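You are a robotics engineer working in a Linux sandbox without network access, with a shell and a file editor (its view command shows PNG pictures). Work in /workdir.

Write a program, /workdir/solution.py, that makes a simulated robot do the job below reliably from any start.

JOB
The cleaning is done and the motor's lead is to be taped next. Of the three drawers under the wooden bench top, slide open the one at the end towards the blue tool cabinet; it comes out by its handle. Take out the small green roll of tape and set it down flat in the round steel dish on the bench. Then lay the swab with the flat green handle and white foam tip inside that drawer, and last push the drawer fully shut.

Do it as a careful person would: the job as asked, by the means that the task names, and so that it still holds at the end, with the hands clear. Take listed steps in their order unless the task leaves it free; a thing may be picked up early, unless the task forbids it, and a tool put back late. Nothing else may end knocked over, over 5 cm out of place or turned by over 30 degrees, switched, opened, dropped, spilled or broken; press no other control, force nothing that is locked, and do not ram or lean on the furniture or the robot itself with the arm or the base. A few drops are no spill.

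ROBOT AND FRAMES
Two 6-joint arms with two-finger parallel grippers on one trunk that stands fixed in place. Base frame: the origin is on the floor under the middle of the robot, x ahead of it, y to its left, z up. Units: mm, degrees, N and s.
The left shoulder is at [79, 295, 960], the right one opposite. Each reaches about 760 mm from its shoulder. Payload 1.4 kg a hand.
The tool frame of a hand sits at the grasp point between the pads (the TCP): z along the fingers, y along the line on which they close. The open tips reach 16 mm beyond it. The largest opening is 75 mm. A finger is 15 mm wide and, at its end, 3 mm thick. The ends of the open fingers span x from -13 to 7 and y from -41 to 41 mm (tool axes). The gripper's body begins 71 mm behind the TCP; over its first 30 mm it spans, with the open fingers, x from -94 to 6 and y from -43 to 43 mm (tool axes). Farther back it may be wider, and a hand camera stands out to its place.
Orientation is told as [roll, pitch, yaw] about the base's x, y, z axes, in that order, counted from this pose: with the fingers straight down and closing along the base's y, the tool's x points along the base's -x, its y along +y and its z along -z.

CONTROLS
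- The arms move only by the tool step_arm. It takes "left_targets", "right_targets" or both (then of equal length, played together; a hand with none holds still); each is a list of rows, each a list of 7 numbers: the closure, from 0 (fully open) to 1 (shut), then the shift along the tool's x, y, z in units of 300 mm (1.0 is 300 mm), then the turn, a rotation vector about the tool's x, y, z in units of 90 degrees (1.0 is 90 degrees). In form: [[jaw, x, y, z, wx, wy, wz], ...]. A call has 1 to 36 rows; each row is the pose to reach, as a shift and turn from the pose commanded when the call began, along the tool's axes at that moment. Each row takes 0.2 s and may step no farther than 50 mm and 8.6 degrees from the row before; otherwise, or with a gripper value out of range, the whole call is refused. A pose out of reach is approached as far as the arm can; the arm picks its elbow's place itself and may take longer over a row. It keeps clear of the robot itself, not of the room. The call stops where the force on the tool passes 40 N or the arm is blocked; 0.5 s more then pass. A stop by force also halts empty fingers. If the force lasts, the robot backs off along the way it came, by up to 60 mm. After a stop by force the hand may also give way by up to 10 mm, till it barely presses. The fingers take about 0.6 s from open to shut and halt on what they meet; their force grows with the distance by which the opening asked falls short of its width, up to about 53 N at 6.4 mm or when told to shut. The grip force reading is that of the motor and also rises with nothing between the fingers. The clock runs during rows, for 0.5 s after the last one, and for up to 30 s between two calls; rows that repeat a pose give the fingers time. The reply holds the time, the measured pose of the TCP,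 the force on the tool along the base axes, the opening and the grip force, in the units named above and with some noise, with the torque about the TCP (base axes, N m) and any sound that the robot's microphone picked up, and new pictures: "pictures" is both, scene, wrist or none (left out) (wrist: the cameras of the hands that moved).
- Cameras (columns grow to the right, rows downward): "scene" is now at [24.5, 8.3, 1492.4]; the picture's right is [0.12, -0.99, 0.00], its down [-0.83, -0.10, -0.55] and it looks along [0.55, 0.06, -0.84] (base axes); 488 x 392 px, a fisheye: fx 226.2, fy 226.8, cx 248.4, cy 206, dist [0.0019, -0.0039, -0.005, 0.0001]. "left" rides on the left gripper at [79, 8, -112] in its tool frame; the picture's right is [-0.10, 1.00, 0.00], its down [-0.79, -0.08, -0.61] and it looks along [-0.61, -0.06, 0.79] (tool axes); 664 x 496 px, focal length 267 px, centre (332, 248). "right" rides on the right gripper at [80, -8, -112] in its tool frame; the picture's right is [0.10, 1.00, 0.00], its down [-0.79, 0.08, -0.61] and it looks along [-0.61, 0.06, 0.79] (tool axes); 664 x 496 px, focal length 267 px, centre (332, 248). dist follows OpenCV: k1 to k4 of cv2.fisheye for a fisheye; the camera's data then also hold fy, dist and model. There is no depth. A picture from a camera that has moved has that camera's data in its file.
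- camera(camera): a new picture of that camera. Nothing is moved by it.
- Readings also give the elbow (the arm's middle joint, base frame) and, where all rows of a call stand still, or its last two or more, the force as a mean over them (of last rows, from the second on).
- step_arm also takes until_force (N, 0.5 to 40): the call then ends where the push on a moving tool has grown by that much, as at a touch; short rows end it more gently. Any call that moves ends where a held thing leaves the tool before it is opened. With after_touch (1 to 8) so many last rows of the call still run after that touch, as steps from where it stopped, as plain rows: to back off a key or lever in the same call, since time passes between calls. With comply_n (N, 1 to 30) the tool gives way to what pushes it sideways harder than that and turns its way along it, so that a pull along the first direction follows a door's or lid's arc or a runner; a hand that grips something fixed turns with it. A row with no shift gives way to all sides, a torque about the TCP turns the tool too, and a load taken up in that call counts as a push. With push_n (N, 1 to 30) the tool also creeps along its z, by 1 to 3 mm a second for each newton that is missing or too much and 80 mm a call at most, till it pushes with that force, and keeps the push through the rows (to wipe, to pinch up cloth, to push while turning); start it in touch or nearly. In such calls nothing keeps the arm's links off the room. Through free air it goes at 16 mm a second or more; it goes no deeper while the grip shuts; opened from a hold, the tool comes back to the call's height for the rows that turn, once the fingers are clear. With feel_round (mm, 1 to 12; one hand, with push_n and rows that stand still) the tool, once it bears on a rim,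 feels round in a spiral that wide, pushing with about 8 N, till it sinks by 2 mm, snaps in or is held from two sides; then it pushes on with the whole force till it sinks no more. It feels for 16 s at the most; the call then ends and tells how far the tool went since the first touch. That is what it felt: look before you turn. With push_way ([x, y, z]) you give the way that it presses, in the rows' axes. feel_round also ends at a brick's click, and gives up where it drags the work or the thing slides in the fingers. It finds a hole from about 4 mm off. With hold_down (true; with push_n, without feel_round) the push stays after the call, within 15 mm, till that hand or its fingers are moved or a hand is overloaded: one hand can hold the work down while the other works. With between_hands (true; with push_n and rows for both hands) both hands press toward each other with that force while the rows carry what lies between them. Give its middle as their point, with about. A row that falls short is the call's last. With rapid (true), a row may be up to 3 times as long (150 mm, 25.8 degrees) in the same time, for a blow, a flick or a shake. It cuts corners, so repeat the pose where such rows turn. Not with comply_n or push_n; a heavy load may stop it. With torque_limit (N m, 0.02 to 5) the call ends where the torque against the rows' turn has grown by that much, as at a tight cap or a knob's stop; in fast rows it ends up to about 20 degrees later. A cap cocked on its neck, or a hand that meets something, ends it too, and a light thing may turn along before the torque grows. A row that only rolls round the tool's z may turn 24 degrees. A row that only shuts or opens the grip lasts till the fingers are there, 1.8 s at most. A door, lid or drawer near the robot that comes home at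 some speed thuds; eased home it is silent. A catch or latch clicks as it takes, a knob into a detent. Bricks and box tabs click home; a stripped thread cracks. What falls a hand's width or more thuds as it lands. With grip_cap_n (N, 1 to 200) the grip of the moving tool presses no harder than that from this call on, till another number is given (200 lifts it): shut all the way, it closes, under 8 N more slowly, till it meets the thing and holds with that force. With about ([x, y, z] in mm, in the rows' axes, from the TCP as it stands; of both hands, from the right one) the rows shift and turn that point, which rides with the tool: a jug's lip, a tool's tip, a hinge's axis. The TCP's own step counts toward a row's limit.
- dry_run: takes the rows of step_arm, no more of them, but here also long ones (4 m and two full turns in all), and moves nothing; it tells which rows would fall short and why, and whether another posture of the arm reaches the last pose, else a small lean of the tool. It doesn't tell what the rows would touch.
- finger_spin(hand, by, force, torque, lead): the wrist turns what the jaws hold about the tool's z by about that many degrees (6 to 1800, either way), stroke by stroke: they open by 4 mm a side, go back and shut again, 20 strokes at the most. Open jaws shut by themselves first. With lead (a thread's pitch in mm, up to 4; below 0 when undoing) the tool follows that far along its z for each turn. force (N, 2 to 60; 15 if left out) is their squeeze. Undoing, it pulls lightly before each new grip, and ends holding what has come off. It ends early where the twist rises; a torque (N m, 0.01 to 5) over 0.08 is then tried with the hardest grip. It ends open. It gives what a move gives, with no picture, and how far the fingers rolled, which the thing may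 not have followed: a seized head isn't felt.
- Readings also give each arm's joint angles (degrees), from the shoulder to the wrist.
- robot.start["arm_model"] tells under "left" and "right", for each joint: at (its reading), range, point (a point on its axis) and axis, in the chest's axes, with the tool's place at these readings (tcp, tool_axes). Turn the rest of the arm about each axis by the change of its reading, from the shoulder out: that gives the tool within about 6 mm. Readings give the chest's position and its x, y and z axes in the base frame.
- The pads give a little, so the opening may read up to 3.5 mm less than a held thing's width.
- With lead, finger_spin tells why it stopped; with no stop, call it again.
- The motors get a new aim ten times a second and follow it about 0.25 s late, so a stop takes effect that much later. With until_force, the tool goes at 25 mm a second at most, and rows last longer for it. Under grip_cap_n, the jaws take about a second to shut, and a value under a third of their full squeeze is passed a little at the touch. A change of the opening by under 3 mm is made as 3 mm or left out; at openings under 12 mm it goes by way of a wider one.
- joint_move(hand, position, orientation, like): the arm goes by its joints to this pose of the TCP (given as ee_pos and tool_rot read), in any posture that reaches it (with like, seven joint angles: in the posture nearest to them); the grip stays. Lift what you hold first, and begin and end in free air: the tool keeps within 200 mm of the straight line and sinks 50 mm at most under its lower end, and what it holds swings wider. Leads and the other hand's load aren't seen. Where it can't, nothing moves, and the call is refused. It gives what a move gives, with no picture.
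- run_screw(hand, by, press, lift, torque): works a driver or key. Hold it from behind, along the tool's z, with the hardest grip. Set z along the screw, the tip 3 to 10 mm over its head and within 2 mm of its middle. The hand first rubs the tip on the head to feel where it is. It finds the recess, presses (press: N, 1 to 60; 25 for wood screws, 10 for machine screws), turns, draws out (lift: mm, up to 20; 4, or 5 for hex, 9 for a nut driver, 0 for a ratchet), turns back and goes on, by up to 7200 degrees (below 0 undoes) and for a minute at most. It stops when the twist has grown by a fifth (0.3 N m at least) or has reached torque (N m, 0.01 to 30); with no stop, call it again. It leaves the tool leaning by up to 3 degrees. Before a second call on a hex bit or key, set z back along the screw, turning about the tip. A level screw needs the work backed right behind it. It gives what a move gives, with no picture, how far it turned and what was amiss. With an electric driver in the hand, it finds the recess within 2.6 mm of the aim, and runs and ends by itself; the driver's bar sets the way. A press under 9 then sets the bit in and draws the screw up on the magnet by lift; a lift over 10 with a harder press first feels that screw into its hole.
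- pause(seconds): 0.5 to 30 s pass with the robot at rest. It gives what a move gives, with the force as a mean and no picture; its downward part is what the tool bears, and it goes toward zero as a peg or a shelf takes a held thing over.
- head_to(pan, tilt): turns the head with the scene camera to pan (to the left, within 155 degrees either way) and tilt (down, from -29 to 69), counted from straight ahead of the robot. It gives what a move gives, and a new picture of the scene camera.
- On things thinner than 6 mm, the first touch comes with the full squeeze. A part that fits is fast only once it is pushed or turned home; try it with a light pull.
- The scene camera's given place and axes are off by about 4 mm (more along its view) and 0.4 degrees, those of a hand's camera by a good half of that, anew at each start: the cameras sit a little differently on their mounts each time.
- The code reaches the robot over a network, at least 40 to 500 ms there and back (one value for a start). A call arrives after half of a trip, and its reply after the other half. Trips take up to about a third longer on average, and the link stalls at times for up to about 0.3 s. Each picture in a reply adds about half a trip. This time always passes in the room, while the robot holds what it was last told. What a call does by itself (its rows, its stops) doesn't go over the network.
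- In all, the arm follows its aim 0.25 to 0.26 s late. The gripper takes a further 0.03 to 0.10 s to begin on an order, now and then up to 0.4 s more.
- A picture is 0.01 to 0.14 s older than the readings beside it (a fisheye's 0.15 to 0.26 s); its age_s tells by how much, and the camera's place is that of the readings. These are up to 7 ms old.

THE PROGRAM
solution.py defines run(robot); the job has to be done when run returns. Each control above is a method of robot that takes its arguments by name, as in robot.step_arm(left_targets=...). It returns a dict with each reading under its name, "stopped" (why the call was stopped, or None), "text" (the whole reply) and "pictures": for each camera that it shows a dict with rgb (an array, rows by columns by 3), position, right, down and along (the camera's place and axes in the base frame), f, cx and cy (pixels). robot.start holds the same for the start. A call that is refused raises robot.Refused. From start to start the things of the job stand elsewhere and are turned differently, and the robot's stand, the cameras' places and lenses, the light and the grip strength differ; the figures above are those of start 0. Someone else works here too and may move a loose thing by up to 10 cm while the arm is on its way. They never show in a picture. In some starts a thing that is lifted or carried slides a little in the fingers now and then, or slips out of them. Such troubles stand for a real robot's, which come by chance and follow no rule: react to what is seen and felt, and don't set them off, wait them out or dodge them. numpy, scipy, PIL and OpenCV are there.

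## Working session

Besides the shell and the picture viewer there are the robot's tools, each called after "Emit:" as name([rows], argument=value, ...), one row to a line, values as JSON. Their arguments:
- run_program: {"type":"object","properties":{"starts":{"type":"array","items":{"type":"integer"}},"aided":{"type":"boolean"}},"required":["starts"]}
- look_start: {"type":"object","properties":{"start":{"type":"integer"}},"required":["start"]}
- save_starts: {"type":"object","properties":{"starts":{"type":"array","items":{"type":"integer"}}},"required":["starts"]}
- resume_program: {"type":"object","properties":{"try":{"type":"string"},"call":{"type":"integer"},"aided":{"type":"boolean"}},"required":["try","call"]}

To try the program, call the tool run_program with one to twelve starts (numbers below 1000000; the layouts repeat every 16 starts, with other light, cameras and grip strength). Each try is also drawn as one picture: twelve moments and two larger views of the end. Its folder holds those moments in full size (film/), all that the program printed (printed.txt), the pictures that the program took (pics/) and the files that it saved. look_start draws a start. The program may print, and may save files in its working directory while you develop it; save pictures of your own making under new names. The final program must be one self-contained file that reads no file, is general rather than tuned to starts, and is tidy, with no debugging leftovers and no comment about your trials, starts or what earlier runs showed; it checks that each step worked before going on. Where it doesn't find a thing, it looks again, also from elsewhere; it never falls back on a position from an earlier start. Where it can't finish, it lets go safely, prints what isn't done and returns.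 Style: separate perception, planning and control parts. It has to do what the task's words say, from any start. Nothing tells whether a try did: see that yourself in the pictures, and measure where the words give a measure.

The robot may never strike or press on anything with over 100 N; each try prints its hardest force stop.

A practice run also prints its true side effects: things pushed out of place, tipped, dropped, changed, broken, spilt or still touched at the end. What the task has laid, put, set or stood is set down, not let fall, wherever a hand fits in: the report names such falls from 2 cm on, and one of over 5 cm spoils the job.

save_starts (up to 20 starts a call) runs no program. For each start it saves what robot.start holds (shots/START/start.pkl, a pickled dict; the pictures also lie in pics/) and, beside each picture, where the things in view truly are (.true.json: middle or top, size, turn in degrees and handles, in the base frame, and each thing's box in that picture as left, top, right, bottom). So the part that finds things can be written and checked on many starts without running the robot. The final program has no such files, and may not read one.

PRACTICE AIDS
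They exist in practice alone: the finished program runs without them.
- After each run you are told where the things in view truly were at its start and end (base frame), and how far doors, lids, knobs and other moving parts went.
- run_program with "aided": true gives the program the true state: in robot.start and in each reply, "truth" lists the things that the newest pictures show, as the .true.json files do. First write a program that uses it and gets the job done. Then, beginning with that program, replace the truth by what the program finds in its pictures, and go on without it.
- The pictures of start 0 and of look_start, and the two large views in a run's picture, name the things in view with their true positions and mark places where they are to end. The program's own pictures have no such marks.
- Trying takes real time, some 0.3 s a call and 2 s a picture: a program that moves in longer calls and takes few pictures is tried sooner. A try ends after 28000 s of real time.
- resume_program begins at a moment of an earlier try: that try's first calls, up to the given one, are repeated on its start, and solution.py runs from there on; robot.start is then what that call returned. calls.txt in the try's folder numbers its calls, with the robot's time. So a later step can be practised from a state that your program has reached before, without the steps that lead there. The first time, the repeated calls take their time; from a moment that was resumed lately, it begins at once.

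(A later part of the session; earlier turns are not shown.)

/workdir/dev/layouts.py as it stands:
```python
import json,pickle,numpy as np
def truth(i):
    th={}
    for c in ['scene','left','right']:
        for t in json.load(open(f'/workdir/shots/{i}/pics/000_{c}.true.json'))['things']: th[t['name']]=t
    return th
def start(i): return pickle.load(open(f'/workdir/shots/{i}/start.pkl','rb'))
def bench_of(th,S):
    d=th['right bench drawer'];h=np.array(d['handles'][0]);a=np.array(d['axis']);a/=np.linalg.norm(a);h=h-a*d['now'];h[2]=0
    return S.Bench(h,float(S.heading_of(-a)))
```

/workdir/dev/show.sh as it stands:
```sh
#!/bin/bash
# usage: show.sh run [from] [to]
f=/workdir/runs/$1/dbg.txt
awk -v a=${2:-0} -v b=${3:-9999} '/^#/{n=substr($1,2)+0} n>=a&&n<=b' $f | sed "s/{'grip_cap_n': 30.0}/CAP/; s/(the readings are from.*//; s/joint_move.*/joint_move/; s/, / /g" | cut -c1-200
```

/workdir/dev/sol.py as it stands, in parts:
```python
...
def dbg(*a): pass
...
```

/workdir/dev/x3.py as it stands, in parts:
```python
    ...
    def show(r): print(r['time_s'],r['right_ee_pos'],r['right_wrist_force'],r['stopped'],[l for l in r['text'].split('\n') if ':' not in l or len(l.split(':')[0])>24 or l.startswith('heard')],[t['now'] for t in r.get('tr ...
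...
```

```bash
cd /workdir && cat src/20_perception.py
```

```text
# ======================================================================================
# Perception: pictures
# ======================================================================================
# Colours are kept as logarithms, so that shade and exposure change only the first of them.

LIGHT, WARMTH, GREEN = range(3)


def ramp(values, low, high):
    return np.clip((values - low) / (high - low), 0, 1)


def soft(values, scale):
    return values / (np.abs(values) + scale)


def log_colours(rgb):
    red, green, blue = np.moveaxis(np.log(cv2.GaussianBlur(np.float32(rgb), (0, 0), 0.7) + 8), -1, 0)
    return np.dstack([(red + green + blue) / 3, red - blue, green - (red + blue) / 2])


def colour_cast(pictures):
    """The tint of the grey walls and floor, which fill most of the pictures."""
    lit = [log_colours(picture["rgb"])[(picture["rgb"].min(-1) > 40) & (picture["rgb"].max(-1) < 235)]
           for picture in pictures]
    return np.median(np.concatenate(lit), 0) * [0, 1, 1]


class View:
    """A picture with its camera. Colours are NaN where the room is not seen."""

    def __init__(self, picture, cast=0.0):
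        self.position = np.array(picture["position"], float)
        axes = np.array([picture["right"], picture["down"], picture["along"]], float).T
        self.axes = Rotation.from_matrix(axes).as_matrix()
        self.focal = np.array([picture["f"], picture.get("fy", picture["f"])])
        self.centre = np.array([picture["cx"], picture["cy"]])
        self.distortion = picture["dist"] if picture.get("model") == "fisheye" else None
        self.colours = np.float32(log_colours(picture["rgb"]) - cast)
        if self.distortion is not None:
            rows, columns = np.indices(self.colours.shape[:2])
            self.colours[np.hypot(columns - self.centre[0], rows - self.centre[1])
                         > 0.48 * self.colours.shape[1]] = np.nan

    def stretch(self, angle):
        return 1 + sum(k * angle**(2 * i + 2) for i, k in enumerate(self.distortion))

    def project(self, points):
        local = (points - self.position) @ self.axes
        if self.distortion is None:
            return local[..., :2] / np.maximum(local[..., 2:], 1.0) * self.focal + self.centre
        aside = np.maximum(np.linalg.norm(local[..., :2], axis=-1, keepdims=True), 1e-9)
        angle = np.arctan2(aside, local[..., 2:])
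        return local[..., :2] / aside * angle * self.stretch(angle) * self.focal + self.centre

    def ray(self, pixel):
        offset = (np.asarray(pixel, float) - self.centre) / self.focal
        if self.distortion is None:
            return self.axes @ unit([*offset, 1.0])
        bent = max(np.linalg.norm(offset), 1e-9)
        angle = bent / self.stretch(bent)
        return self.axes @ [*(offset / bent * np.sin(angle)), np.cos(angle)]

    def sample(self, pixels):
        flat = np.float32(pixels).reshape(-1, 2)
        padded = np.vstack([flat, np.zeros((-len(flat) % 1024, 2), np.float32)]).reshape(-1, 1024, 2)
        colours = cv2.remap(self.colours, padded, None, cv2.INTER_LINEAR, borderValue=(np.nan,) * 3)
        return colours.reshape(-1, 3)[:len(flat)].reshape(pixels.shape[:-1] + (3,))

    def hide(self, bodies, margin=3):
        """Blanks what lies behind convex bodies, each given by points in space."""
        mask = np.zeros(self.colours.shape[:2], np.uint8)
        for points in bodies:
            pixels = np.clip(self.project(points), -5000, 5000)
            cv2.fillConvexPoly(mask, cv2.convexHull(np.int32(np.round(pixels))), 1)
        self.colours[ndimage.binary_dilation(mask, iterations=margin)] = np.nan
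        return self


def box_corners(low, high):
    return np.array(list(product(*zip(low, high))), float)


def circle(radius, height=0.0, count=48):
    return radius * direction(np.arange(count) * 360.0 / count) + height * UP


TAPE_SOLID = np.vstack([circle(TAPE_RADIUS, sign * TAPE_HEIGHT / 2) for sign in (-1, 1)])
SWAB_HANDLE_SOLID = np.vstack([
    box_corners(np.array([-SWAB_HALF, -SWAB_WIDTH / 2, -SWAB_HEIGHT / 2]) + bevel,
                np.array([SWAB_NECK, SWAB_WIDTH / 2, SWAB_HEIGHT / 2]) - bevel)
    for bevel in 1.8 * (1 - np.eye(3))])
HANDLE_SOLID = np.vstack([circle(HANDLE_RADIUS, count=16) @ turn("x", angle) + [sign * HANDLE_HALF, 0, 0]
                          for angle in range(0, 180, 20) for sign in (-1, 1)])


def scene_view(picture, cast, postures):
    """A view of the head's camera, without the robot's own parts."""
    view = View(picture, cast)
    bodies = [box_corners((x, y, 850.0), (x + 80.0, y + 85.0, PLATE[1][2]))
              for x in (-80.0, 0.0, 80.0) for y in np.arange(-425.0, 425.0, 85.0)]
    for side in SIDES:
        for centre, radius in zip(*body_balls(side, postures[side])):
            bodies.append(centre + circle(1.2 * radius + 6.0, count=10) @ view.axes.T)
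    return view.hide(bodies, margin=2)


def hand_view(picture, pose, opening, load=None):
    """A view of a hand's camera, without the gripper and what it holds."""
    fingers = finger_balls(opening)
    parts = [fingers[sign * fingers[:, 1] > 0, :3] for sign in (-1, 1)]
    parts += [box_corners((-94, -75, -150), (6, 75, -58))] + ([] if load is None else [load])
    return View(picture).hide([pose.place(part) for part in parts], margin=7)


class TopView:
    """A level rectangle of the bench frame as seen from above, pieced together from views."""

    def __init__(self, views, bench, us, vs, height, step=3.0):
        self.bench, self.step = bench, step
        self.u, self.v = np.meshgrid(np.arange(*us, step), np.arange(*vs, step))
        self.points = bench.to_base(np.dstack([self.u, self.v, np.full(self.u.shape, height)]))
        self.colours = np.full(self.points.shape, np.nan, np.float32)
        best = np.full(self.u.shape, -np.inf)
        for view in views:
            colours = view.sample(view.project(self.points))
            facing = unit(self.points - view.position) @ view.axes[:, 2]
            better = np.isfinite(colours[..., 0]) & (facing > best)
            self.colours[better], best[better] = colours[better], facing[better]
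        self.light, self.warmth, self.green = np.moveaxis(self.colours, -1, 0)
        self.seen = np.isfinite(self.light)

    def cropped(self, box):
        part = copy(self)
        for name in ("u", "v", "points", "colours", "light", "warmth", "green", "seen"):
            setattr(part, name, getattr(self, name)[box])
        return part

    def mean_under(self, evidence, shape, extent, least_seen=0.55):
        """Mean of the evidence under a shape laid at each place; NaN where it is mostly unseen."""
        offsets = np.arange(-int(extent / self.step), int(extent / self.step) + 1) * self.step
        kernel = np.float32(shape(*np.meshgrid(offsets, offsets)))
        total, share = (cv2.filter2D(np.float32(image), -1, kernel / kernel.sum(),
                                     borderType=cv2.BORDER_CONSTANT)
                        for image in (np.nan_to_num(evidence), self.seen))
        return np.where(share > least_seen, total / np.maximum(share, 0.01), np.nan)

    def peak(self, score):
        """The best score and its place, as the middle of the plateau around it."""
        score = np.nan_to_num(score, nan=-1.0)
        index = np.unravel_index(score.argmax(), score.shape)
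        near = radial_distance(self.points, self.points[index]) < 20.0
        weights = np.maximum(score - score[index] + 0.06, 0) * near
        return score[index], np.average(self.points.reshape(-1, 3), 0, weights.ravel())


def annulus(inner, outer):
    return lambda u, v: (np.hypot(u, v) >= inner) & (np.hypot(u, v) <= outer)


def sector(inner, outer, angle):
    return lambda u, v: annulus(inner, outer)(u, v) & (np.abs(wrap(np.degrees(np.arctan2(v, u)) - angle)) < 45)


def strip(start, end, inner, outer, angle):
    """Both sides of a line through the origin, between distances along it and from it."""
    def shape(u, v):
        along, aside, _ = np.moveaxis(np.dstack([u, v, u]) @ turn("z", angle), -1, 0)
        return (along >= start) & (along <= end) & (np.abs(aside) >= inner) & (np.abs(aside) <= outer)
    return shape


# ======================================================================================
# Perception: the bench and the cabinet, from the head's camera
# ======================================================================================

def woodenness(top):
    return (ramp(top.warmth, 0.08, 0.2) * ramp(top.warmth, 0.8, 0.6)
            * ramp(top.light, *(np.nanmedian(top.light) - [0.9, 0.5])))


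def lit_wood(top):
    return np.exp(top.light) * ramp(top.warmth, 0.0, 0.35)


def find_bench(views):
    """The bench as if the job's drawer were the right one, or None."""
    step, rim = 12.0, 60.0
    top = TopView(views, Bench(np.zeros(3), 90.0), (-1800, 1812), (-1800, 1812), BENCH_TOP, step)
    evidence = np.float32(np.nan_to_num(woodenness(top) - 0.4))
    middle = (len(evidence) // 2,) * 2
    best = (-np.inf, None)
    for heading in range(0, 360, 2):
        upright = cv2.warpAffine(evidence, cv2.getRotationMatrix2D(middle, heading - 90, 1.0),
                                 evidence.shape)
        inner, outer = (cv2.boxFilter(upright, -1, (int((BENCH_LENGTH + grow) / step) | 1,
                                                    int((BENCH_DEPTH + grow) / step) | 1),
                                      normalize=False) for grow in (0, 2 * rim))
        score = np.where(top.v > BENCH_DEPTH / 2, inner - 1.5 * (outer - inner), -np.inf)
        index = np.unravel_index(score.argmax(), score.shape)
        if score[index] > best[0]:
            origin = [top.u[index] + DRAWER_PITCH, top.v[index] - BENCH_DEPTH / 2 - BENCH_EDGE, 0.0]
            best = score[index], Bench(turn("z", heading - 90) @ origin, float(heading))
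    if best[0] * step**2 < 0.2 * BENCH_LENGTH * BENCH_DEPTH:
        return None
    return best[1]


def find_cabinet(views, bench):
    """Roughly where the largest blue piece of furniture stands, or None."""
    left, right = bench.span
    best = (1500, None)
    for view in views:
        warmth, green = view.colours[..., WARMTH], view.colours[..., GREEN]
        blue = ndimage.binary_opening((warmth < -0.55) & (green > -0.03))
        solid = ndimage.binary_opening(ndimage.binary_closing(blue, iterations=4), iterations=7)
        labels, count = ndimage.label(solid)
        for label in range(1, count + 1):
            pixels = np.argwhere(labels == label)[:, ::-1]
            ray = view.ray(pixels.mean(0))
            place = view.position + ray * (view.position[2] - 500.0) / max(-ray[2], 0.25)
            u, v, _ = bench.to_bench(place)
            if len(pixels) > best[0] and not (left < u < right and -100 < v < BENCH_DEPTH):
                best = len(pixels), place
    return best[1]


def bench_towards(bench, place):
    """The bench told by the drawer at the end towards a place."""
    if bench.to_bench(place)[0] > np.mean(bench.span):
        return bench
    return Bench(bench.to_base([-2 * DRAWER_PITCH, 0, 0]), bench.heading, -1)


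def sharpen_bench(views, bench):
    """Sets the bench frame by the top's front edge and by its end next to the drawer."""
    left, right = bench.span
    top = TopView(views, bench, (left + 60, right - 30), (BENCH_EDGE - 60, BENCH_EDGE + 60),
                  BENCH_TOP, 2.0)
    rise = np.nan_to_num(ndimage.gaussian_filter(lit_wood(top), (1.5, 5), order=(1, 0)))
    rise = np.maximum(rise, 0) / (rise.max(0) + 0.2)
    slopes, offsets = np.meshgrid(np.arange(-0.07, 0.07, 0.002), np.arange(-40.0, 40.0, 1.0))
    us = top.u[0, ::5]
    rows = (60.0 + offsets[..., None] + slopes[..., None] * us) / top.step
    columns = np.broadcast_to(np.arange(len(us)) * 5.0, rows.shape)
    best = ndimage.map_coordinates(rise, [rows, columns], order=1).sum(-1).argmax()
    bench = replace(bench, origin=bench.to_base([0, offsets.flat[best], 0]),
                    heading=bench.heading + np.degrees(np.arctan(slopes.flat[best])))
    end = bench.span[bench.end > 0]
    top = TopView(views, bench, (end - 70, end + 70), (BENCH_EDGE + 20, 380), BENCH_TOP, 2.0)
    profile = np.ma.median(np.ma.masked_invalid(lit_wood(top)), 0).filled(np.nan)
    fall = np.nan_to_num(-bench.end * ndimage.gaussian_filter1d(profile, 2.0, order=1))
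    shift = top.u[0, fall.argmax()] - end if fall.max() > 1.0 else 0.0
    return replace(bench, origin=bench.to_base([shift, 0, 0]))


# ======================================================================================
# Perception: the things and the clutter, from the head's camera
# ======================================================================================
# A thing's pose has its origin in the middle of where it is gripped. The swab's x points
# to its foam tip. The dish's origin is under its middle.

def bench_top_view(views, bench, height):
    return TopView(views, bench, bench.span, (BENCH_EDGE, BENCH_CLEAR_DEPTH + 120), BENCH_TOP + height)


def drawer_top_view(views, bench, opened, height):
    """The drawer's floor, as far as it is pulled out from under the bench top."""
    front = DRAWER_FRONT + DRAWER_PANEL - opened
    return TopView(views, bench, (-DRAWER_INNER_HALF, DRAWER_INNER_HALF),
                   (front, max(BENCH_EDGE + 40, front + 30)), DRAWER_FLOOR + height)


def find_dish(views, bench):
    top = bench_top_view(views, bench, DISH_HEIGHT)
    grey = ramp(top.warmth, 0.27, 0.1) * ramp(top.warmth, -0.6, -0.35)
    dull = ramp(top.green, 0.25, 0.12)
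    score = (top.mean_under(np.maximum(grey * dull, 0.5 * (1 - dull)), annulus(33, DISH_RADIUS - 3), 80)
             - top.mean_under(1 - ramp(top.warmth, 0.1, 0.27), annulus(62, 78), 80, 0.35))
    merit, place = top.peak(score)
    return Pose(place - DISH_HEIGHT * UP, np.eye(3)) if merit > 0.45 else None


def green_patches(top):
    """Small top views around each green patch."""
    labels, _ = ndimage.label(ndimage.binary_opening(top.green > 0.15))
    margin = int(60 / top.step)
    return [top.cropped(tuple(slice(max(side.start - margin, 0), side.stop + margin) for side in box))
            for box in ndimage.find_objects(labels)]


def tape_match(top):
    green = ramp(top.green, 0.08, 0.25)
    sides = [top.mean_under(green, sector(17, TAPE_RADIUS, angle), 50, 0.3) for angle in range(0, 360, 60)]
    score = (0.5 * np.min(sides, 0) + 0.5 * np.mean(sides, 0)
             - 0.8 * top.mean_under(green, annulus(42, 50), 50, 0.2)
             - 0.2 * top.mean_under(green, annulus(0, 9), 50))
    merit, place = top.peak(score)
    return merit, Pose(place, np.eye(3))


def swab_match(top):
    green = ramp(top.green, 0.08, 0.35)
    around = np.nan_to_num(top.mean_under(top.light, annulus(22, 36), 36, 0.2), nan=9.0)
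    white = ramp(top.light - around, 0.0, 0.3) * ramp(top.warmth, 0.3, 0.15) * (1 - green)
    marks = np.linspace(-SWAB_HALF, SWAB_NECK, 4)
    best = (-np.inf, None)
    for angle in range(0, 360, 5):
        def under(evidence, *sizes):
            return top.mean_under(evidence, strip(*sizes, angle), 80, 0.3)
        thirds = [under(green, start, end, 0, 4.5) for start, end in zip(marks, marks[1:])]
        score = (0.5 * np.min(thirds, 0) + 0.5 * np.mean(thirds, 0)
                 - 1.5 * under(green, -SWAB_HALF, SWAB_NECK, 16, 24)
                 + 0.4 * np.nan_to_num(under(white, SWAB_NECK + 3, SWAB_HALF - 3, 0, 7)))
        if np.nan_to_num(score, nan=-1.0).max() > best[0]:
            merit, place = top.peak(score)
            best = merit, Pose(place, top.bench.axes @ turn("z", angle))
    return best


def find_thing(thing, views, bench, opened):
    """The pose of the tape or the swab on the bench top or in the drawer, or None."""
    tops = [bench_top_view(views, bench, thing.seen_at)]
    tops += [drawer_top_view(views, bench, opened, thing.seen_at)] if opened else []
    matches = [thing.match(patch) for top in tops for patch in green_patches(top)]
    merit, pose = max(matches, key=lambda match: match[0], default=(0.0, None))
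    return pose.shifted((thing.rest - thing.seen_at) * UP) if merit > thing.least_match else None


@dataclass(frozen=True)
class Clutter:
    """Things on a level surface: the distance to them at each place, and their height."""
    top_view: TopView
    covered: np.ndarray
    height: float

    @cached_property
    def distances(self):
        if not self.covered.any():
            return np.full(self.covered.shape, 1000.0)
        return self.top_view.step * (ndimage.distance_transform_edt(~self.covered)
                                     - ndimage.distance_transform_edt(self.covered))

    def sideways(self, points):
        top = self.top_view
        cells = (top.bench.to_bench(points)[..., 1::-1] - [top.v[0, 0], top.u[0, 0]]) / top.step
        within = np.clip(np.round(cells), 0, np.array(self.covered.shape) - 1).astype(int)
        beyond = top.step * np.linalg.norm(cells - within, axis=-1)
        distance = self.distances[within[..., 0], within[..., 1]]
        return np.where(beyond > top.step, np.hypot(np.maximum(distance, 0), beyond), distance)

    def distance(self, points):
        return column_distance(self.sideways(points), points[..., 2] - self.height)

    def without(self, points, reach):
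        """Leaves out the patch around these points of a thing."""
        cleared = np.min([radial_distance(self.top_view.points, point) for point in points], 0) < reach
        return replace(self, covered=ndimage.binary_opening(self.covered & ~cleared))


def tidy(mask):
    return ndimage.binary_fill_holes(ndimage.binary_closing(
        np.pad(ndimage.binary_opening(mask), 3), iterations=2))[3:-3, 3:-3]


def bench_clutter(views, bench):
    """Whatever on the bench top does not look like the wood around it."""
    top = bench_top_view(views, bench, 5.0)
    wood = np.nan_to_num(woodenness(top)) > 0.5
    weight = ndimage.gaussian_filter(np.float32(wood), 15.0)[..., None] + 1e-6
    usual = ndimage.gaussian_filter(np.where(wood[..., None], top.colours, 0), (15.0, 15.0, 0)) / weight
    odd = (np.abs(top.colours - usual) / [0.5, 0.2, 0.13]).max(-1) > 1
    left, right = bench.span
    inside = (top.v > BENCH_EDGE + 14) & (top.u > left + 14) & (top.u < right - 14)
    return Clutter(top, tidy(odd & inside), BENCH_TOP + BENCH_CLUTTER_HEIGHT)


def drawer_clutter(views, bench, opened):
    """What is darker than the drawer's floor or of another colour; a blue roll of masking tape is low."""
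    top = drawer_top_view(views, bench, opened, 8.0)
    front = top.v[0, 0]
    inside = (np.abs(top.u) < DRAWER_INNER_HALF - 35) & (top.v > front + 25)
    middle = inside & top.seen & (top.v < front + 170)
    if not middle.any():
        return ()
    change = cv2.blur(top.colours, (3, 3)) - np.median(top.colours[middle], 0)
    dark = change[..., LIGHT] < -0.55
    odd = inside & (dark | (np.abs(change[..., WARMTH]) > 0.24) | (np.abs(change[..., GREEN]) > 0.075))
    blue = (change[..., WARMTH] < -0.12) & (change[..., GREEN] < -0.03) & ~dark
    merit, middle = top.peak(top.mean_under(blue, annulus(42, 54), 54))
    roll = radial_distance(top.points, middle) < (78.0 if merit > 0.5 else 0.0)
    return (Clutter(top, tidy(odd & roll), DRAWER_FLOOR + ROLL_HEIGHT),
            Clutter(top, ndimage.binary_opening(tidy(odd & ~roll), iterations=3), DRAWER_FLOOR + DRAWER_CLUTTER_HEIGHT))


# ======================================================================================
# Perception: close looks, from a hand's camera
# ======================================================================================
# An outline is a set of points of a thing, their outward directions in the picture, and
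# a rule that tells how much a pixel looks like that part of the thing. The poses found
# are where the hand has to be read to meet the thing, whatever the arm's own errors.

def outward(pixels):
    """Unit normals of a closed line of pixels."""
    normals = unit((np.roll(pixels, -1, 0) - np.roll(pixels, 1, 0))[:, ::-1] * [1, -1] + 1e-9)
    return normals * np.sign(np.sum(normals * (pixels - pixels.mean(0))))


def silhouette(view, pose, solid, count):
    """Points on the outline of a convex body, closer together where it bends."""
    pixels = view.project(pose.place(solid))
    corners = cv2.convexHull(np.float32(pixels), returnPoints=False)[:, 0]
    corners = np.append(corners, corners[0])
    edges = np.diff(pixels[corners], axis=0)
    lengths = np.linalg.norm(edges, axis=1)
    weights = np.append(0, np.cumsum(lengths * np.where(lengths < 0.1 * lengths.sum(), 3.0, 1.0)))
    marks = np.linspace(0, weights[-1], count, endpoint=False)
    points = np.stack([np.interp(marks, weights, axis) for axis in solid[corners].T], 1)
    normals = unit(edges[np.searchsorted(weights, marks, "right") - 1, ::-1] * [1, -1] + 1e-9)
    return points, normals * np.sign(np.sum(normals * view.project(pose.place(points))
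                                            - normals * pixels.mean(0)))


def colour_step(view, pixels, normals, half_width=1.5):
    """Inner colour less outer colour."""
    return view.sample(pixels - half_width * normals) - view.sample(pixels + half_width * normals)


def tape_outline(view, pose):
    """Both edges of the green top face; the wall is often too dark to be told."""
    rings = [circle(TAPE_RADIUS, TAPE_HEIGHT / 2), circle(TAPE_CORE, TAPE_HEIGHT / 2, 24)]
    normals = np.vstack([sign * outward(view.project(pose.place(ring)))
                         for ring, sign in zip(rings, (1, -1))])

    def likeness(pixels):
        inner, outer = (view.sample(pixels + side * normals) for side in (-1.5, 1.5))
        darker_wall = (inner - outer)[..., LIGHT] * ramp(outer[..., GREEN], 0.05, 0.2)
        step = np.maximum((inner - outer)[..., GREEN], 0.5 * darker_wall)
        return soft(step, 0.12) * ramp(inner[..., GREEN], 0.05, 0.15)
    return np.vstack(rings), normals, likeness


def swab_outline(view, pose):
    points, normals = silhouette(view, pose, SWAB_HANDLE_SOLID, 90)
    return points, normals, lambda pixels: soft(colour_step(view, pixels, normals)[..., GREEN], 0.08)


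def dish_outline(view, pose):
    rim = circle(DISH_RADIUS, DISH_HEIGHT, 72)
    normals = outward(view.project(pose.place(rim)))

    def likeness(pixels):
        step = colour_step(view, pixels, normals)
        return 0.75 * soft(-step[..., WARMTH], 0.1) + 0.35 * soft(np.abs(step[..., LIGHT]), 0.2)
    return rim, normals, likeness


def handle_outline(view, pose):
    """The steel bar, which is lighter and less blue than the drawer on both sides of it."""
    points, normals = silhouette(view, pose, HANDLE_SOLID, 80)
    depth = (pose.place(points) - view.position) @ view.axes[:, 2]
    width = (2 * HANDLE_RADIUS * view.focal[0] / depth)[:, None]
    flank = np.abs(points[:, 0]) < HANDLE_HALF

    def likeness(pixels):
        def strength(step):
            return 0.7 * soft(step[..., LIGHT], 0.3) + 0.4 * soft(step[..., WARMTH], 0.15)
        far_side = strength(view.sample(pixels - 0.5 * width * normals)
                            - view.sample(pixels - (1.2 * width + 2) * normals))
        doubt = np.where(flank, ramp(np.nan_to_num(far_side, nan=0.3), 0.3, 0.0), 0)
        return strength(colour_step(view, pixels, normals, 2.0)) * (1 - 0.7 * doubt)
    return points, normals, likeness


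def match_roughly(view, outline, guess, reach, spins):
    """Tries the outline at shifts across and along the line of sight, and at turns about it."""
    sight = guess.position - view.position
    depth = sight @ view.axes[:, 2]
    pixel = depth / view.focal[0]
    steps = np.arange(-reach, reach + 0.1, 3.0 * pixel) / pixel
    shifts = np.stack(np.meshgrid(steps, steps), -1).reshape(-1, 2)
    shifts = shifts[np.linalg.norm(shifts, axis=1) * pixel <= reach]
    best = (-np.inf, guess)
    for farther, spin in product((-0.12, -0.06, 0.0, 0.06, 0.12), spins):
        pose = Pose(guess.position + farther * sight, rotation_matrix(spin * unit(sight)) @ guess.axes)
        points, _, likeness = outline(view, pose)
        score = np.nan_to_num(likeness(view.project(pose.place(points)) + shifts[:, None])).mean(1)
        score -= 0.04 * (shifts**2).sum(1) * (pixel / reach)**2 + 0.2 * abs(farther)
        if score.max() > best[0]:
            shift = view.axes[:, :2] @ shifts[score.argmax()] * pixel * (1 + farther)
            best = score.max(), pose.shifted(shift)
    return best[1]


def fit_outline(view, outline, guess, reach=36.0, spins=(0.0,)):
    """The pose near a guess that fits the picture, and the share of the outline that agrees."""
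    pose = match_roughly(view, outline, guess, reach, spins)
    spread = np.array([14.0, 14.0, 9.0, 4.0, 4.0, 4.0 + max(spins)])
    change = np.concatenate([pose.position - guess.position, rotation_vector(pose.axes @ guess.axes.T)])
    agreeing = 0.0

    def changed(values):
        return Pose(guess.position + values[:3], rotation_matrix(values[3:]) @ guess.axes)

    for span in (10.0, 6.0, 4.0, 2.5):
        points, normals, likeness = outline(view, changed(change))
        pixels = view.project(changed(change).place(points))
        offsets = np.arange(-span, span + 0.1, 0.25)
        scores = likeness(pixels + offsets[:, None, None] * normals)
        seen = np.isfinite(scores).all(0)
        scores = np.nan_to_num(scores) - 0.03 * (offsets[:, None] / span)**2
        found = pixels + offsets[scores.argmax(0), None] * normals
        good = seen & (scores.max(0) > 0.3)
        if good.sum() < 10:
            return guess, 0.0

        def misses(values):
            return ((view.project(changed(values).place(points)) - found) * normals).sum(1)

        def residuals(values):
            return np.concatenate([0.8 * np.arctan(misses(values)[good] / (0.5 * span)) * 0.5 * span,
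                                   values / spread])

        change = optimize.least_squares(residuals, change, max_nfev=25).x
        agreeing = (good & (np.abs(misses(change)) < 2.0)).sum() / max(seen.sum(), 0.25 * len(seen))
    return changed(change), agreeing


@dataclass(frozen=True)
class Sighting:
    """Where a thing lies for one hand, and the turn by which that hand is read askew."""
    pose: Pose
    skew: np.ndarray

    def as_seen_from(self, tool):
        return Pose(tool.position + self.skew @ (self.pose.position - tool.position), self.skew @ self.pose.axes)


def sight(view, tool, outline, expected, spins=(0.0,), reach=36.0):
    """A new sighting of a thing that lies level, near an expected one, or None.

    A round thing tells which way is up; a long one, which comes with spins to try, tells its heading."""
    found, agreeing = fit_outline(view, outline, expected.as_seen_from(tool), reach, spins)
    if agreeing < 0.55:
        return None
    if len(spins) > 1:
        skew, axes = expected.skew, turn("z", heading_of(expected.skew.T @ found.axes[:, 0]))
    else:
        lean = np.degrees(np.cross(UP, found.axes[:, 2]))
        skew, axes = rotation_matrix(lean / max(np.linalg.norm(lean) / 8.0, 1.0)), expected.pose.axes
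    return Sighting(Pose(tool.position + skew.T @ (found.position - tool.position), axes), skew)


def search_dish(view, tool, expected):
    """Looks for the dish at its expected place and then in rings around it."""
    for radius, count in ((0.0, 1), (55.0, 6), (100.0, 12)):
        for shift in circle(radius, count=count):
            seen = sight(view, tool, dish_outline, replace(expected, pose=expected.pose.shifted(shift)))
            seen = seen and sight(view, tool, dish_outline, seen, reach=9.0)
            if seen and abs(seen.pose.position[2] - BENCH_TOP) < 40.0:
                return seen
    return None


# ======================================================================================
# Perception: the two loose things
# ======================================================================================

@dataclass(frozen=True, eq=False)
class Thing:
    name: str
    match: Callable          # finds it in a top view
    least_match: float
    seen_at: float           # height at which it shows in a top view
    outline: Callable        # finds it close up
    spins: tuple
    marks: np.ndarray        # points of it that a hand's camera should see
    balls: np.ndarray        # what it fills
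    rest: float              # height of its origin as it lies
    width: float             # between the pads
    opening: float           # of the fingers that come for it
    gripped_at: np.ndarray   # its origin in the tool frame
    least_tilt: float        # of the tool that holds it
    most_slant: float        # of itself when it is set down
    is_round: bool


TAPE = Thing(
    "tape", tape_match, 0.55, 15.0, tape_outline, (0.0,), circle(TAPE_RADIUS, TAPE_HEIGHT / 2, 10),
    np.vstack([np.c_[circle(TAPE_RADIUS - 5, z, 12), np.full(12, 5.0)] for z in (-4.5, 4.5)]),
    TAPE_HEIGHT / 2, 2 * TAPE_RADIUS, FULL_OPENING, np.array([-2.0, 0.0, 9.0]), -30.0, 30.0, True)
SWAB = Thing(
    "swab", swab_match, 0.85, 7.0, swab_outline, (-9.0, -4.5, 0.0, 4.5, 9.0),
    np.outer(np.linspace(-50, 50, 5), [1, 0, 0]) + 4 * UP,
    np.array([(x, y, 0.0, 6.0) for x in np.linspace(6 - SWAB_HALF, SWAB_HALF - 6, 9) for y in (-4, 4)]),
    6.0, SWAB_WIDTH, 36.0, np.array([0.0, 0.0, 11.0]), -20.0, 10.0, False)
```

```bash
cd /workdir && cat dev/spy.py dev/harness.py dev/data.py dev/sim.py; ls runs/012_start48; dev/show.sh 012_start48 | tail -50
```

```text
import pickle as _pickle, time as _time
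_dbg=open('dbg.txt','w')
def dbg(*a):
    print(*[f'{x.side} t{x.tilt} h{heading_of(x.tool.axes[:,1])-90:.0f} {x.tool.position} hov{x.hover} goal={x.is_goal} q={posture_for(x.side,x.tool)}' if type(x).__name__=='Station' else round(float(x),2) if isinstance(x,(float,np.floating)) else x for x in a],file=_dbg,flush=True)
class Spy:
    """dev only: logs calls and keeps pictures"""
    def __init__(s, robot, hide=False):
        s._r=robot; s.start=robot.start; s.Refused=robot.Refused; s.log=[('start',{},robot.start)]; s.n=0; s.tag=''; s.truth={}
        s._t(robot.start)
    def _t(s,r):
        for t in r.get('truth',[]) or []: s.truth[t['name']]=t
    def __getattr__(s,name):
        f=getattr(s._r,name)
        def call(**kw):
            r=f(**kw); s.n+=1; s._t(r)
            if name=='step_arm':
                sd='left' if 'left_targets' in kw else 'right'
                ex={k:v for k,v in kw.items() if not k.endswith('targets') and v!='none'}
                note=[l for l in r['text'].split('\n') if ':' not in l or len(l.split(':')[0])>24 and 'joints allow' not in l or l.startswith(('sound','heard'))]
                dbg(f"#{s.n} t={r['time_s']} {sd[0]} n={len(kw[sd+'_targets'])} p={r[sd+'_ee_pos']} F={r[sd+'_wrist_force']} o={r[sd+'_opening']} g={r[sd+'_finger_force']}",ex or '',r['stopped'] or '',note or '')
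            elif name=='pause': dbg(f"#{s.n} pause t={r['time_s']}",r['left_ee_pos'],r['left_wrist_force'],r['right_ee_pos'],r['right_wrist_force'])
            else: dbg(f"#{s.n} {name} {({k:v for k,v in kw.items() if not k.endswith('targets')})}", r['text'][:200] if name=='dry_run' else '')
            for t in r.get('truth',[]) or []:
                if t['name'] in('insulating tape','foam swab','steel parts dish'): dbg('     T',t['name'],t['centre'],t.get('yaw'),t.get('tilt'))
                if t['name']=='right bench drawer': dbg('     T drawer',t['now'])
            s.log.append((s.tag or name,dict(kw,n=s.n),r))
            return r
        return call
    def save(s):
        _pickle.dump(s.log,open('log.pkl','wb'))

_run=run
def run(robot):
    import traceback
    np.set_printoptions(precision=1,suppress=True,linewidth=220)
    spy=Spy(robot)
    oi=Setback.__init__
    def init(s,*a): dbg('SETBACK',*a);print(f'setback #{spy.n}:',*a);oi(s,*a)
    Setback.__init__=init
    spy.joints=[];osend=Arm.send
    def send(a,poses,**kw):
        q0,c0=a.posture,posture_for(a.side,a.command);r=osend(a,poses,**kw)
        spy.joints.append((spy.n,a.side,q0,c0,a.posture,posture_for(a.side,a.command),r,a.opening_asked,len(poses)));return r
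    Arm.send=send
    try: _run(spy)
    except Exception: dbg(traceback.format_exc());print(traceback.format_exc()[-600:])
    finally: spy.save();_pickle.dump(spy.joints,open('joints.pkl','wb'));dbg('CPU',_time.process_time())
import sys;sys.path.insert(0,'/workdir/dev')
import glob,numpy as np,cv2
from logs import *
from mont import mont
import sol as S
from scipy.spatial.transform import Rotation
np.set_printoptions(precision=1,suppress=True,linewidth=200)
def runs(pat='00[58]'): return sorted(glob.glob(f'/workdir/runs/{pat}_start*'),key=lambda d:int(d.split('start')[-1]))
def truth_at(L,i):
    th={}
    for t,kw,r in L[:i+1]:
        for x in r.get('truth',[]) or []: th[x['name']]=x
    return th
def shots(L,tag):
    """(picture, truth so far, last readings)"""
    out=[];last=L[0][2]
    for i,(t,kw,r) in enumerate(L):
        if 'left_ee_pos' in r: last=r
        if t==tag:
            for c,p in r.get('pictures',{}).items(): out.append((p,truth_at(L,i),last,c))
    return out
def pose(r,side): return S.Pose(np.array(r[side+'_ee_pos']),Rotation.from_euler('xyz',r[side+'_tool_rot'],degrees=True).as_matrix()@S.FINGERS_DOWN)
def bench_of(th):
    d=th['right bench drawer'];h=np.array(d['handles'][0]);a=np.array(d['axis']);a/=np.linalg.norm(a);h=h-a*d['now'];h[2]=0
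    return S.Bench(h,float(S.heading_of(-a)))
from data import *
from layouts import truth
from dataclasses import replace
import time,pickle
def fake(b,us,vs,z,discs,height):
    top=S.TopView([],b,us,vs,z);m=np.zeros(top.u.shape,bool)
    for c,r in discs: m|=S.radial_distance(top.points,c)<r
    return S.Clutter(top,m,height)
def tape_uv():
    out={}
    for d in runs():
        L=log(d);th=truth_at(L,len(L))
        if 'insulating tape' in th:
            b=bench_of(th);out[int(d.split('start')[-1])%16]=b.to_bench(th['insulating tape']['centre'])+[0,th['right bench drawer']['now'],0]
    return out
try: UV=pickle.load(open('/workdir/dev/uv.pkl','rb'))
except Exception: UV=tape_uv();pickle.dump(UV,open('/workdir/dev/uv.pkl','wb'))
def desc(st):
    q,room=S.solve_postures(st.side,st.tool.position,st.tool.axes)
    return f"{st.side[0]} t{st.tilt:.0f} r{S.radial_distance(st.place,S.SHOULDER[st.side]):.0f} z{st.tool.position[2]:.0f} roll{q[0,5]:.0f} room{room[0]:.0f} hov{st.hover[2]:.0f}"
def worlds(b,opened,dish,other):
    cb=fake(b,b.span,(20,560),805,[(b.to_base([u,313,0]),14) for u in range(-440,-320,10)]+[(b.to_base([100,500,0]),115)]+other,832)
    cd=fake(b,(-196,196),(54-opened,60),675,[(b.to_base([-102,138-opened,0]),60)],696)
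    ce=fake(b,(-196,196),(54-opened,60),675,[(b.to_base([99,257-opened,0]),62),(b.to_base([-71,278-opened,0]),45)],730)
    return S.World(S.PARKED,b,opened,(cb,cd,ce),dish)
def trial(b,tape,dish,swab,oiler,travels=(310,290,270,250,230),verbose=True):
    g=S.plan_pull(S.World(S.PARKED,b));opened=g.end-6;out=f"{g.side[0]}{g.end}"
    for thing,P in ((S.TAPE,S.Pose(b.to_base(tape-[0,opened,0]),np.eye(3))),(S.SWAB,swab)):
        other=oiler+([(swab.place([x,0,0]),12) for x in range(-60,61,10)] if thing is S.TAPE else [])
        W=worlds(b,opened,dish,other);t0=time.time()
        I=S.Itinerary(W,thing)
        out+=f"\n    {thing.name}:"
        for k in range(4):
            try: take=I.taking(P);put=I.setting(take.side,take.tilt)
            except S.Setback as e: out+=f" FAIL take {S.taking_stations(W,thing,P).cost.min():.0f} goal {I.ends[0][0].cost.min():.0f}";break
            T=S.taking_stations(W,thing,P)
            out+=f" [{desc(take)} > {desc(put)}] c{T.cheapest(I.costs_in_hand()[:,None])[0]:.0f}"
            if put.is_goal: break
            P=S.Pose(put.place,S.turn('z',S.heading_of(put.tool.axes[:,1])-90))
        out+=f" (g{I.ends[0][0].cost.min():.0f}) {time.time()-t0:.0f}s"
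    return out
def layout(i):
    th=truth(i);b=bench_of(th);dish=np.array(th['steel parts dish']['centre'])*[1,1,0]+[0,0,800]
    sw=S.Pose(np.array(th['foam swab']['centre'])*[1,1,0]+[0,0,806],S.turn('z',th['foam swab']['yaw']))
    o=th.get('felt oiler');oil=[(np.array(o['centre'])+x*S.direction(o['yaw']),11) for x in range(-65,66,10)] if o else []
    return b,UV.get(i,np.array([140,110,677.])),dish,sw,oil
if __name__=='__main__':
    for i in map(int,sys.argv[1:]): print(i,trial(*layout(i)),flush=True)
calls.txt
dbg.txt
film
film.png
joints.pkl
log.pkl
pics
printed.txt
solution.py
     T steel parts dish [692.0 347.0 813.0] 125.0 0
     T foam swab [764.0 150.0 674.0] -45.0 1
#136 t=297.2 l n=4 p=[469.2 221.9 731.7] F=[0.8 -1.0 -3.4] o=0.0 g=40.8   
     T drawer 7.1
     T insulating tape [689.0 348.0 813.0] 134.0 0
     T steel parts dish [692.0 347.0 813.0] 125.0 0
     T foam swab [764.0 150.0 674.0] -45.0 1
#137 t=305.3 l n=36 p=[-98.8 510.0 1048.9] F=[3.7 -3.9 -4.2] o=0.0 g=41.1   
     T drawer 7.1
     T insulating tape [689.0 348.0 813.0] 134.0 0
     T steel parts dish [692.0 347.0 813.0] 125.0 0
     T foam swab [764.0 150.0 674.0] -45.0 1
#138 t=306.6 l n=3 p=[-121.6 521.8 1001.0] F=[-0.6 1.5 1.9] o=0.0 g=40.4   
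     T drawer 7.1
     T insulating tape [689.0 348.0 813.0] 134.0 0
     T steel parts dish [692.0 347.0 813.0] 125.0 0
     T foam swab [764.0 150.0 674.0] -45.0 1
#139 t=312.1 r n=22 p=[333.1 -210.9 1004.5] F=[-0.1 -1.3 0.2] o=74.8 g=0.1   
     T drawer 7.1
     T insulating tape [689.0 348.0 813.0] 134.0 0
     T steel parts dish [692.0 347.0 813.0] 125.0 0
     T foam swab [764.0 150.0 674.0] -45.0 1
#140 t=315.8 r n=15 p=[580.0 84.5 762.5] F=[-9.7 -5.1 5.3] o=74.8 g=0.1   
     T drawer 7.1
     T insulating tape [689.0 348.0 813.0] 134.0 0
     T steel parts dish [692.0 347.0 813.0] 125.0 0
     T foam swab [764.0 150.0 674.0] -45.0 1
#141 t=316.9 r n=2 p=[573.4 82.9 744.5] F=[1.4 -1.6 2.8] o=74.8 g=0.1   
     T drawer 7.1
     T insulating tape [689.0 348.0 813.0] 134.0 0
     T steel parts dish [692.0 347.0 813.0] 125.0 0
     T foam swab [764.0 150.0 674.0] -45.0 1
#142 camera {'camera': 'right'} 
     T drawer 7.1
     T insulating tape [689.0 348.0 813.0] 134.0 0
     T steel parts dish [692.0 347.0 813.0] 125.0 0
     T foam swab [764.0 150.0 674.0] -45.0 1
HANDLE 0.86 [ 2.6  1.7 -3.7]
SHUT 5.53
#143 t=328.6 r n=36 p=[40.9 -615.9 1025.5] F=[-0.6 2.7 -0.5] o=74.8 g=0.0   
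     T drawer 7.1
     T insulating tape [689.0 348.0 813.0] 134.0 0
     T steel parts dish [692.0 347.0 813.0] 125.0 0
     T foam swab [764.0 150.0 674.0] -45.0 1
#144 t=330.5 r n=6 p=[-117.3 -519.9 1007.2] F=[0.6 -0.2 -0.9] o=74.8 g=0.0   
     T drawer 7.1
     T insulating tape [689.0 348.0 813.0] 134.0 0
     T steel parts dish [692.0 347.0 813.0] 125.0 0
     T foam swab [764.0 150.0 674.0] -45.0 1
CPU 41.98
```

```bash
cd /workdir && cat > dev/show.sh <<'EOF'
#!/bin/bash
# usage: show.sh run [from] [to]   (truth lines only where they change)
f=/workdir/runs/$1/dbg.txt
awk -v a=${2:-0} -v b=${3:-9999} '/^#/{n=substr($1,2)+0} /^     T/{k=$2 $3; if($2=="drawer")k="d"; if(last[k]==$0)next; last[k]=$0} n>=a&&n<=b' $f | sed "s/{'grip_cap_n': 30.0}/CAP/; s/(the readings are from.*//; s/joint_move.*/joint_move/; s/, / /g; s/insulating //; s/steel parts //; s/foam //" | cut -c1-200
EOF
for r in 48 34 36 35; do echo == $r; n=$(grep -c '^#' runs/012_start$r/dbg.txt); dev/show.sh 012_start$r $((n-17)); done
```

```text
== 48
#127 t=264.3 r n=4 p=[633.2 -108.9 722.5] F=[7.0 2.3 -7.3] o=0.0 g=34.8   
     T drawer 122.5
#128 t=273.9 r n=35 p=[87.5 -644.2 1062.8] F=[1.7 -0.2 0.2] o=0.0 g=34.7   
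#129 t=276.2 r n=8 p=[-119.0 -519.4 1005.8] F=[4.2 1.8 -1.9] o=0.0 g=34.2   
#130 t=284.3 l n=35 p=[393.8 138.3 754.1] F=[-0.7 -0.3 3.0] o=0.0 g=40.8   
#131 t=285.4 l n=2 p=[385.0 151.0 743.1] F=[0.2 -1.2 1.0] o=0.0 g=40.9   
#132 t=286.8 l n=4 p=[415.5 158.4 720.0] F=[-1.4 -0.3 3.2] o=0.0 g=41.2   
#133 t=289.1 l n=8 p=[476.9 216.8 715.3] F=[-4.3 -2.1 3.8] o=0.0 g=41.1   
     T drawer 49.7
     T swab [734.0 120.0 674.0] -45.0 1
#134 t=293.9 l n=26 p=[506.1 246.8 713.6] F=[-0.5 -1.4 0.3] o=0.0 g=40.5 {'until_force': 14.0} stopped in row 20 (left hand): the force on the tool changed by as much as was asked; the commanded pose 
     T drawer 7.1
     T swab [764.0 150.0 674.0] -45.0 1
#135 t=295.7 l n=12 p=[505.4 246.7 713.5] F=[-0.6 -1.2 -0.3] o=0.0 g=40.9 {'until_force': 14.0} stopped in row 6 (left hand): the force on the tool changed by as much as was asked; the commanded pose 
#136 t=297.2 l n=4 p=[469.2 221.9 731.7] F=[0.8 -1.0 -3.4] o=0.0 g=40.8   
#137 t=305.3 l n=36 p=[-98.8 510.0 1048.9] F=[3.7 -3.9 -4.2] o=0.0 g=41.1   
#138 t=306.6 l n=3 p=[-121.6 521.8 1001.0] F=[-0.6 1.5 1.9] o=0.0 g=40.4   
#139 t=312.1 r n=22 p=[333.1 -210.9 1004.5] F=[-0.1 -1.3 0.2] o=74.8 g=0.1   
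#140 t=315.8 r n=15 p=[580.0 84.5 762.5] F=[-9.7 -5.1 5.3] o=74.8 g=0.1   
#141 t=316.9 r n=2 p=[573.4 82.9 744.5] F=[1.4 -1.6 2.8] o=74.8 g=0.1   
#142 camera {'camera': 'right'} 
HANDLE 0.86 [ 2.6  1.7 -3.7]
SHUT 5.53
#143 t=328.6 r n=36 p=[40.9 -615.9 1025.5] F=[-0.6 2.7 -0.5] o=74.8 g=0.0   
#144 t=330.5 r n=6 p=[-117.3 -519.9 1007.2] F=[0.6 -0.2 -0.9] o=74.8 g=0.0   
CPU 41.98
== 34
#99 t=217.7 l n=26 p=[406.6 348.9 761.5] F=[0.0 0.4 1.1] o=0.0 g=27.5   
#100 t=218.9 l n=2 p=[394.5 337.6 752.4] F=[-0.5 1.4 2.1] o=0.0 g=27.8   
#101 t=220.4 l n=4 p=[416.8 324.5 721.7] F=[-1.1 1.0 3.5] o=0.0 g=28.1   
#102 t=224.7 l n=18 p=[557.0 182.0 721.7] F=[-5.7 2.4 4.6] o=0.0 g=28.3   
     T drawer 130.2
     T swab [496.0 -8.0 674.0] 59.0 1
#103 t=226.2 l n=4 p=[526.4 212.3 742.9] F=[2.3 -1.0 -3.2] o=0.0 g=28.3   
#104 t=237.8 l n=36 p=[-122.4 516.5 1003.3] F=[3.0 -4.9 -2.7] o=0.0 g=27.9   
#105 t=244.4 l n=23 p=[432.9 308.7 913.2] F=[1.4 0.1 2.3] o=0.0 g=28.1   
#106 t=246.7 l n=8 p=[576.0 253.8 759.3] F=[-2.5 -0.3 3.5] o=0.0 g=28.4   
#107 t=247.8 l n=2 p=[565.8 253.3 741.1] F=[0.7 0.0 2.5] o=0.0 g=28.0   
#108 t=249.3 l n=4 p=[579.6 224.6 718.2] F=[-5.1 -0.6 2.9] o=0.0 g=27.9   
#109 t=251.7 l n=8 p=[640.3 166.2 716.7] F=[-13.0 3.3 4.9] o=0.0 g=28.1   
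     T drawer 60.1
     T swab [546.0 -57.0 674.0] 59.0 1
#110 t=256.6 l n=25 p=[677.5 128.4 714.9] F=[2.7 -0.3 -1.0] o=0.0 g=28.0 {'until_force': 14.0} stopped in row 21 (left hand): the force on the tool changed by as much as was asked; the commanded pose 
     T drawer 5.0
     T swab [585.0 -96.0 674.0] 59.0 1
#111 t=257.8 l n=11 p=[675.9 128.6 712.3] F=[14.4 -1.4 -4.8] o=0.0 g=28.1 {'until_force': 14.0} stopped in row 3 (left hand): the force on the tool changed by as much as was asked; the commanded pose 
#112 t=259.4 l n=4 p=[652.6 166.4 731.3] F=[7.9 -0.3 -3.5] o=0.0 g=28.0   
#113 t=266.1 l n=28 p=[536.9 90.8 739.9] F=[-3.8 1.0 2.8] o=74.9 g=0.1   
#114 t=267.3 l n=2 p=[523.4 88.4 720.6] F=[-0.5 0.2 2.0] o=74.9 g=0.1   
#115 camera {'camera': 'left'} 
HANDLE 0.96 [ 9.1  3.5 -3.4]
SHUT 2.57
#116 t=279.8 l n=34 p=[-126.9 513.5 989.0] F=[5.8 -5.3 -3.5] o=74.9 g=0.1   
CPU 49.35
== 36
#131 t=358.5 r n=4 p=[629.5 -95.6 728.5] F=[5.4 1.5 -5.1] o=0.0 g=23.4   
     T swab [690.0 79.0 674.0] -73.0 1
#132 t=369.5 r n=36 p=[26.6 -625.6 1037.2] F=[1.0 4.9 -3.5] o=0.0 g=23.7   
#133 t=371.5 r n=6 p=[-120.6 -518.6 1004.2] F=[4.1 3.8 -3.7] o=0.0 g=23.4   
#134 t=379.8 l n=35 p=[395.9 142.4 753.1] F=[-0.2 -1.3 2.7] o=0.0 g=8.2   
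#135 t=381.2 l n=2 p=[383.9 156.8 741.2] F=[-1.5 2.6 0.1] o=0.0 g=8.3   
#136 t=382.9 l n=4 p=[416.7 163.3 720.4] F=[-1.8 0.9 2.8] o=0.0 g=8.2   
#137 t=385.4 l n=8 p=[479.0 223.3 718.8] F=[-4.6 -1.4 2.2] o=0.0 g=7.8   
     T drawer 43.6
     T swab [736.0 125.0 674.0] -73.0 1
#138 t=390.2 l n=25 p=[506.5 251.7 716.2] F=[0.0 -0.3 0.2] o=0.0 g=8.0 {'until_force': 14.0} stopped in row 20 (left hand): the force on the tool changed by as much as was asked; the commanded pose no
     T drawer 4.4
     T swab [764.0 152.0 674.0] -73.0 1
#139 t=392.4 l n=12 p=[506.4 252.2 716.4] F=[-0.6 -0.1 0.6] o=0.0 g=8.0 {'until_force': 14.0} stopped in row 6 (left hand): the force on the tool changed by as much as was asked; the commanded pose no
#140 t=394.1 l n=4 p=[469.5 226.2 734.3] F=[2.7 -0.9 -3.7] o=0.0 g=8.0   
#141 t=402.6 l n=36 p=[-121.1 520.9 1043.6] F=[5.0 -4.8 -5.3] o=0.0 g=7.8   
#142 t=404.0 l n=2 p=[-123.2 522.4 997.6] F=[-2.8 3.0 2.2] o=0.0 g=8.7   
#143 t=409.3 r n=21 p=[337.7 -236.8 1004.4] F=[2.0 -0.2 0.5] o=75.1 g=0.1   
#144 t=414.0 r n=19 p=[594.2 88.0 769.8] F=[-6.2 -4.5 1.4] o=75.1 g=0.0   
#145 t=415.5 r n=3 p=[585.5 85.6 749.3] F=[0.0 0.8 0.8] o=75.1 g=0.1   
#146 camera {'camera': 'right'} 
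HANDLE 0.57 [-13.4  24.1  -1.9]
SHUT -23.37
#147 t=425.2 r n=27 p=[364.1 -521.6 1133.9] F=[-0.3 0.4 1.9] o=75.1 g=0.2   
#148 t=429.5 r n=17 p=[-120.7 -521.1 1007.6] F=[-0.4 -2.1 2.2] o=75.1 g=0.1   
CPU 57.97
== 35
#124 t=331.5 r n=4 p=[618.1 -216.1 726.3] F=[5.8 0.3 -3.6] o=0.0 g=39.6   
     T drawer 106.2
#125 t=340.8 r n=30 p=[54.1 -642.0 1039.9] F=[1.0 0.1 -1.5] o=0.0 g=39.4   
#126 t=343.1 r n=7 p=[-121.5 -519.8 1004.2] F=[-0.2 -0.2 0.2] o=0.0 g=38.7   
#127 t=350.1 l n=28 p=[412.3 133.6 1010.5] F=[0.2 -0.7 0.9] o=0.0 g=0.0   
#128 t=353.2 l n=11 p=[369.9 40.8 756.2] F=[-1.1 1.0 3.1] o=0.0 g=0.0   
#129 t=354.4 l n=2 p=[365.9 58.7 742.5] F=[-0.7 -1.5 1.6] o=0.0 g=0.1   
#130 t=356.1 l n=4 p=[399.3 53.1 719.2] F=[-1.7 2.0 2.3] o=0.0 g=0.0   
#131 t=358.6 l n=8 p=[457.9 109.2 717.6] F=[-1.2 -3.1 0.9] o=0.0 g=0.0   
     T drawer 32.8
     T swab [701.0 63.0 674.0] 134.0 1
#132 t=363.0 l n=27 p=[483.6 131.5 714.2] F=[0.0 -0.4 -2.1] o=0.0 g=0.1 {'until_force': 14.0} stopped in row 18 (left hand): the force on the tool changed by as much as was asked; the commanded pose n
     T drawer -0.0
     T swab [724.0 86.0 674.0] 134.0 1
#133 t=365.5 l n=16 p=[486.1 130.2 710.3] F=[-0.1 -0.8 -0.1] o=0.0 g=0.2 {'until_force': 14.0} stopped in row 8 (left hand): the force on the tool changed by as much as was asked; the commanded pose n
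#134 t=367.3 l n=4 p=[445.0 117.9 729.2] F=[3.4 -1.3 -4.6] o=0.0 g=0.1   
#135 t=375.9 l n=36 p=[-56.5 556.2 1003.1] F=[-2.6 5.3 1.9] o=0.0 g=0.0   
#136 t=377.4 l n=3 p=[-128.0 511.0 1002.9] F=[-0.9 2.1 1.5] o=0.0 g=0.0   
#137 t=385.6 r n=35 p=[574.7 -40.7 748.5] F=[-4.6 -2.2 4.0] o=75.0 g=0.1   
#138 t=386.9 r n=2 p=[564.0 -35.3 736.3] F=[2.5 0.1 1.5] o=75.0 g=0.0   
#139 camera {'camera': 'right'} 
HANDLE 0.94 [ -9.7 -15.6   8.2]
SHUT -0.24
#140 t=398.1 r n=36 p=[-55.6 -572.7 1005.2] F=[2.5 2.2 -1.5] o=75.0 g=0.1   
#141 t=399.6 r n=3 p=[-118.6 -519.8 1004.6] F=[1.8 0.2 0.0] o=75.0 g=0.1   
CPU 51.32
```

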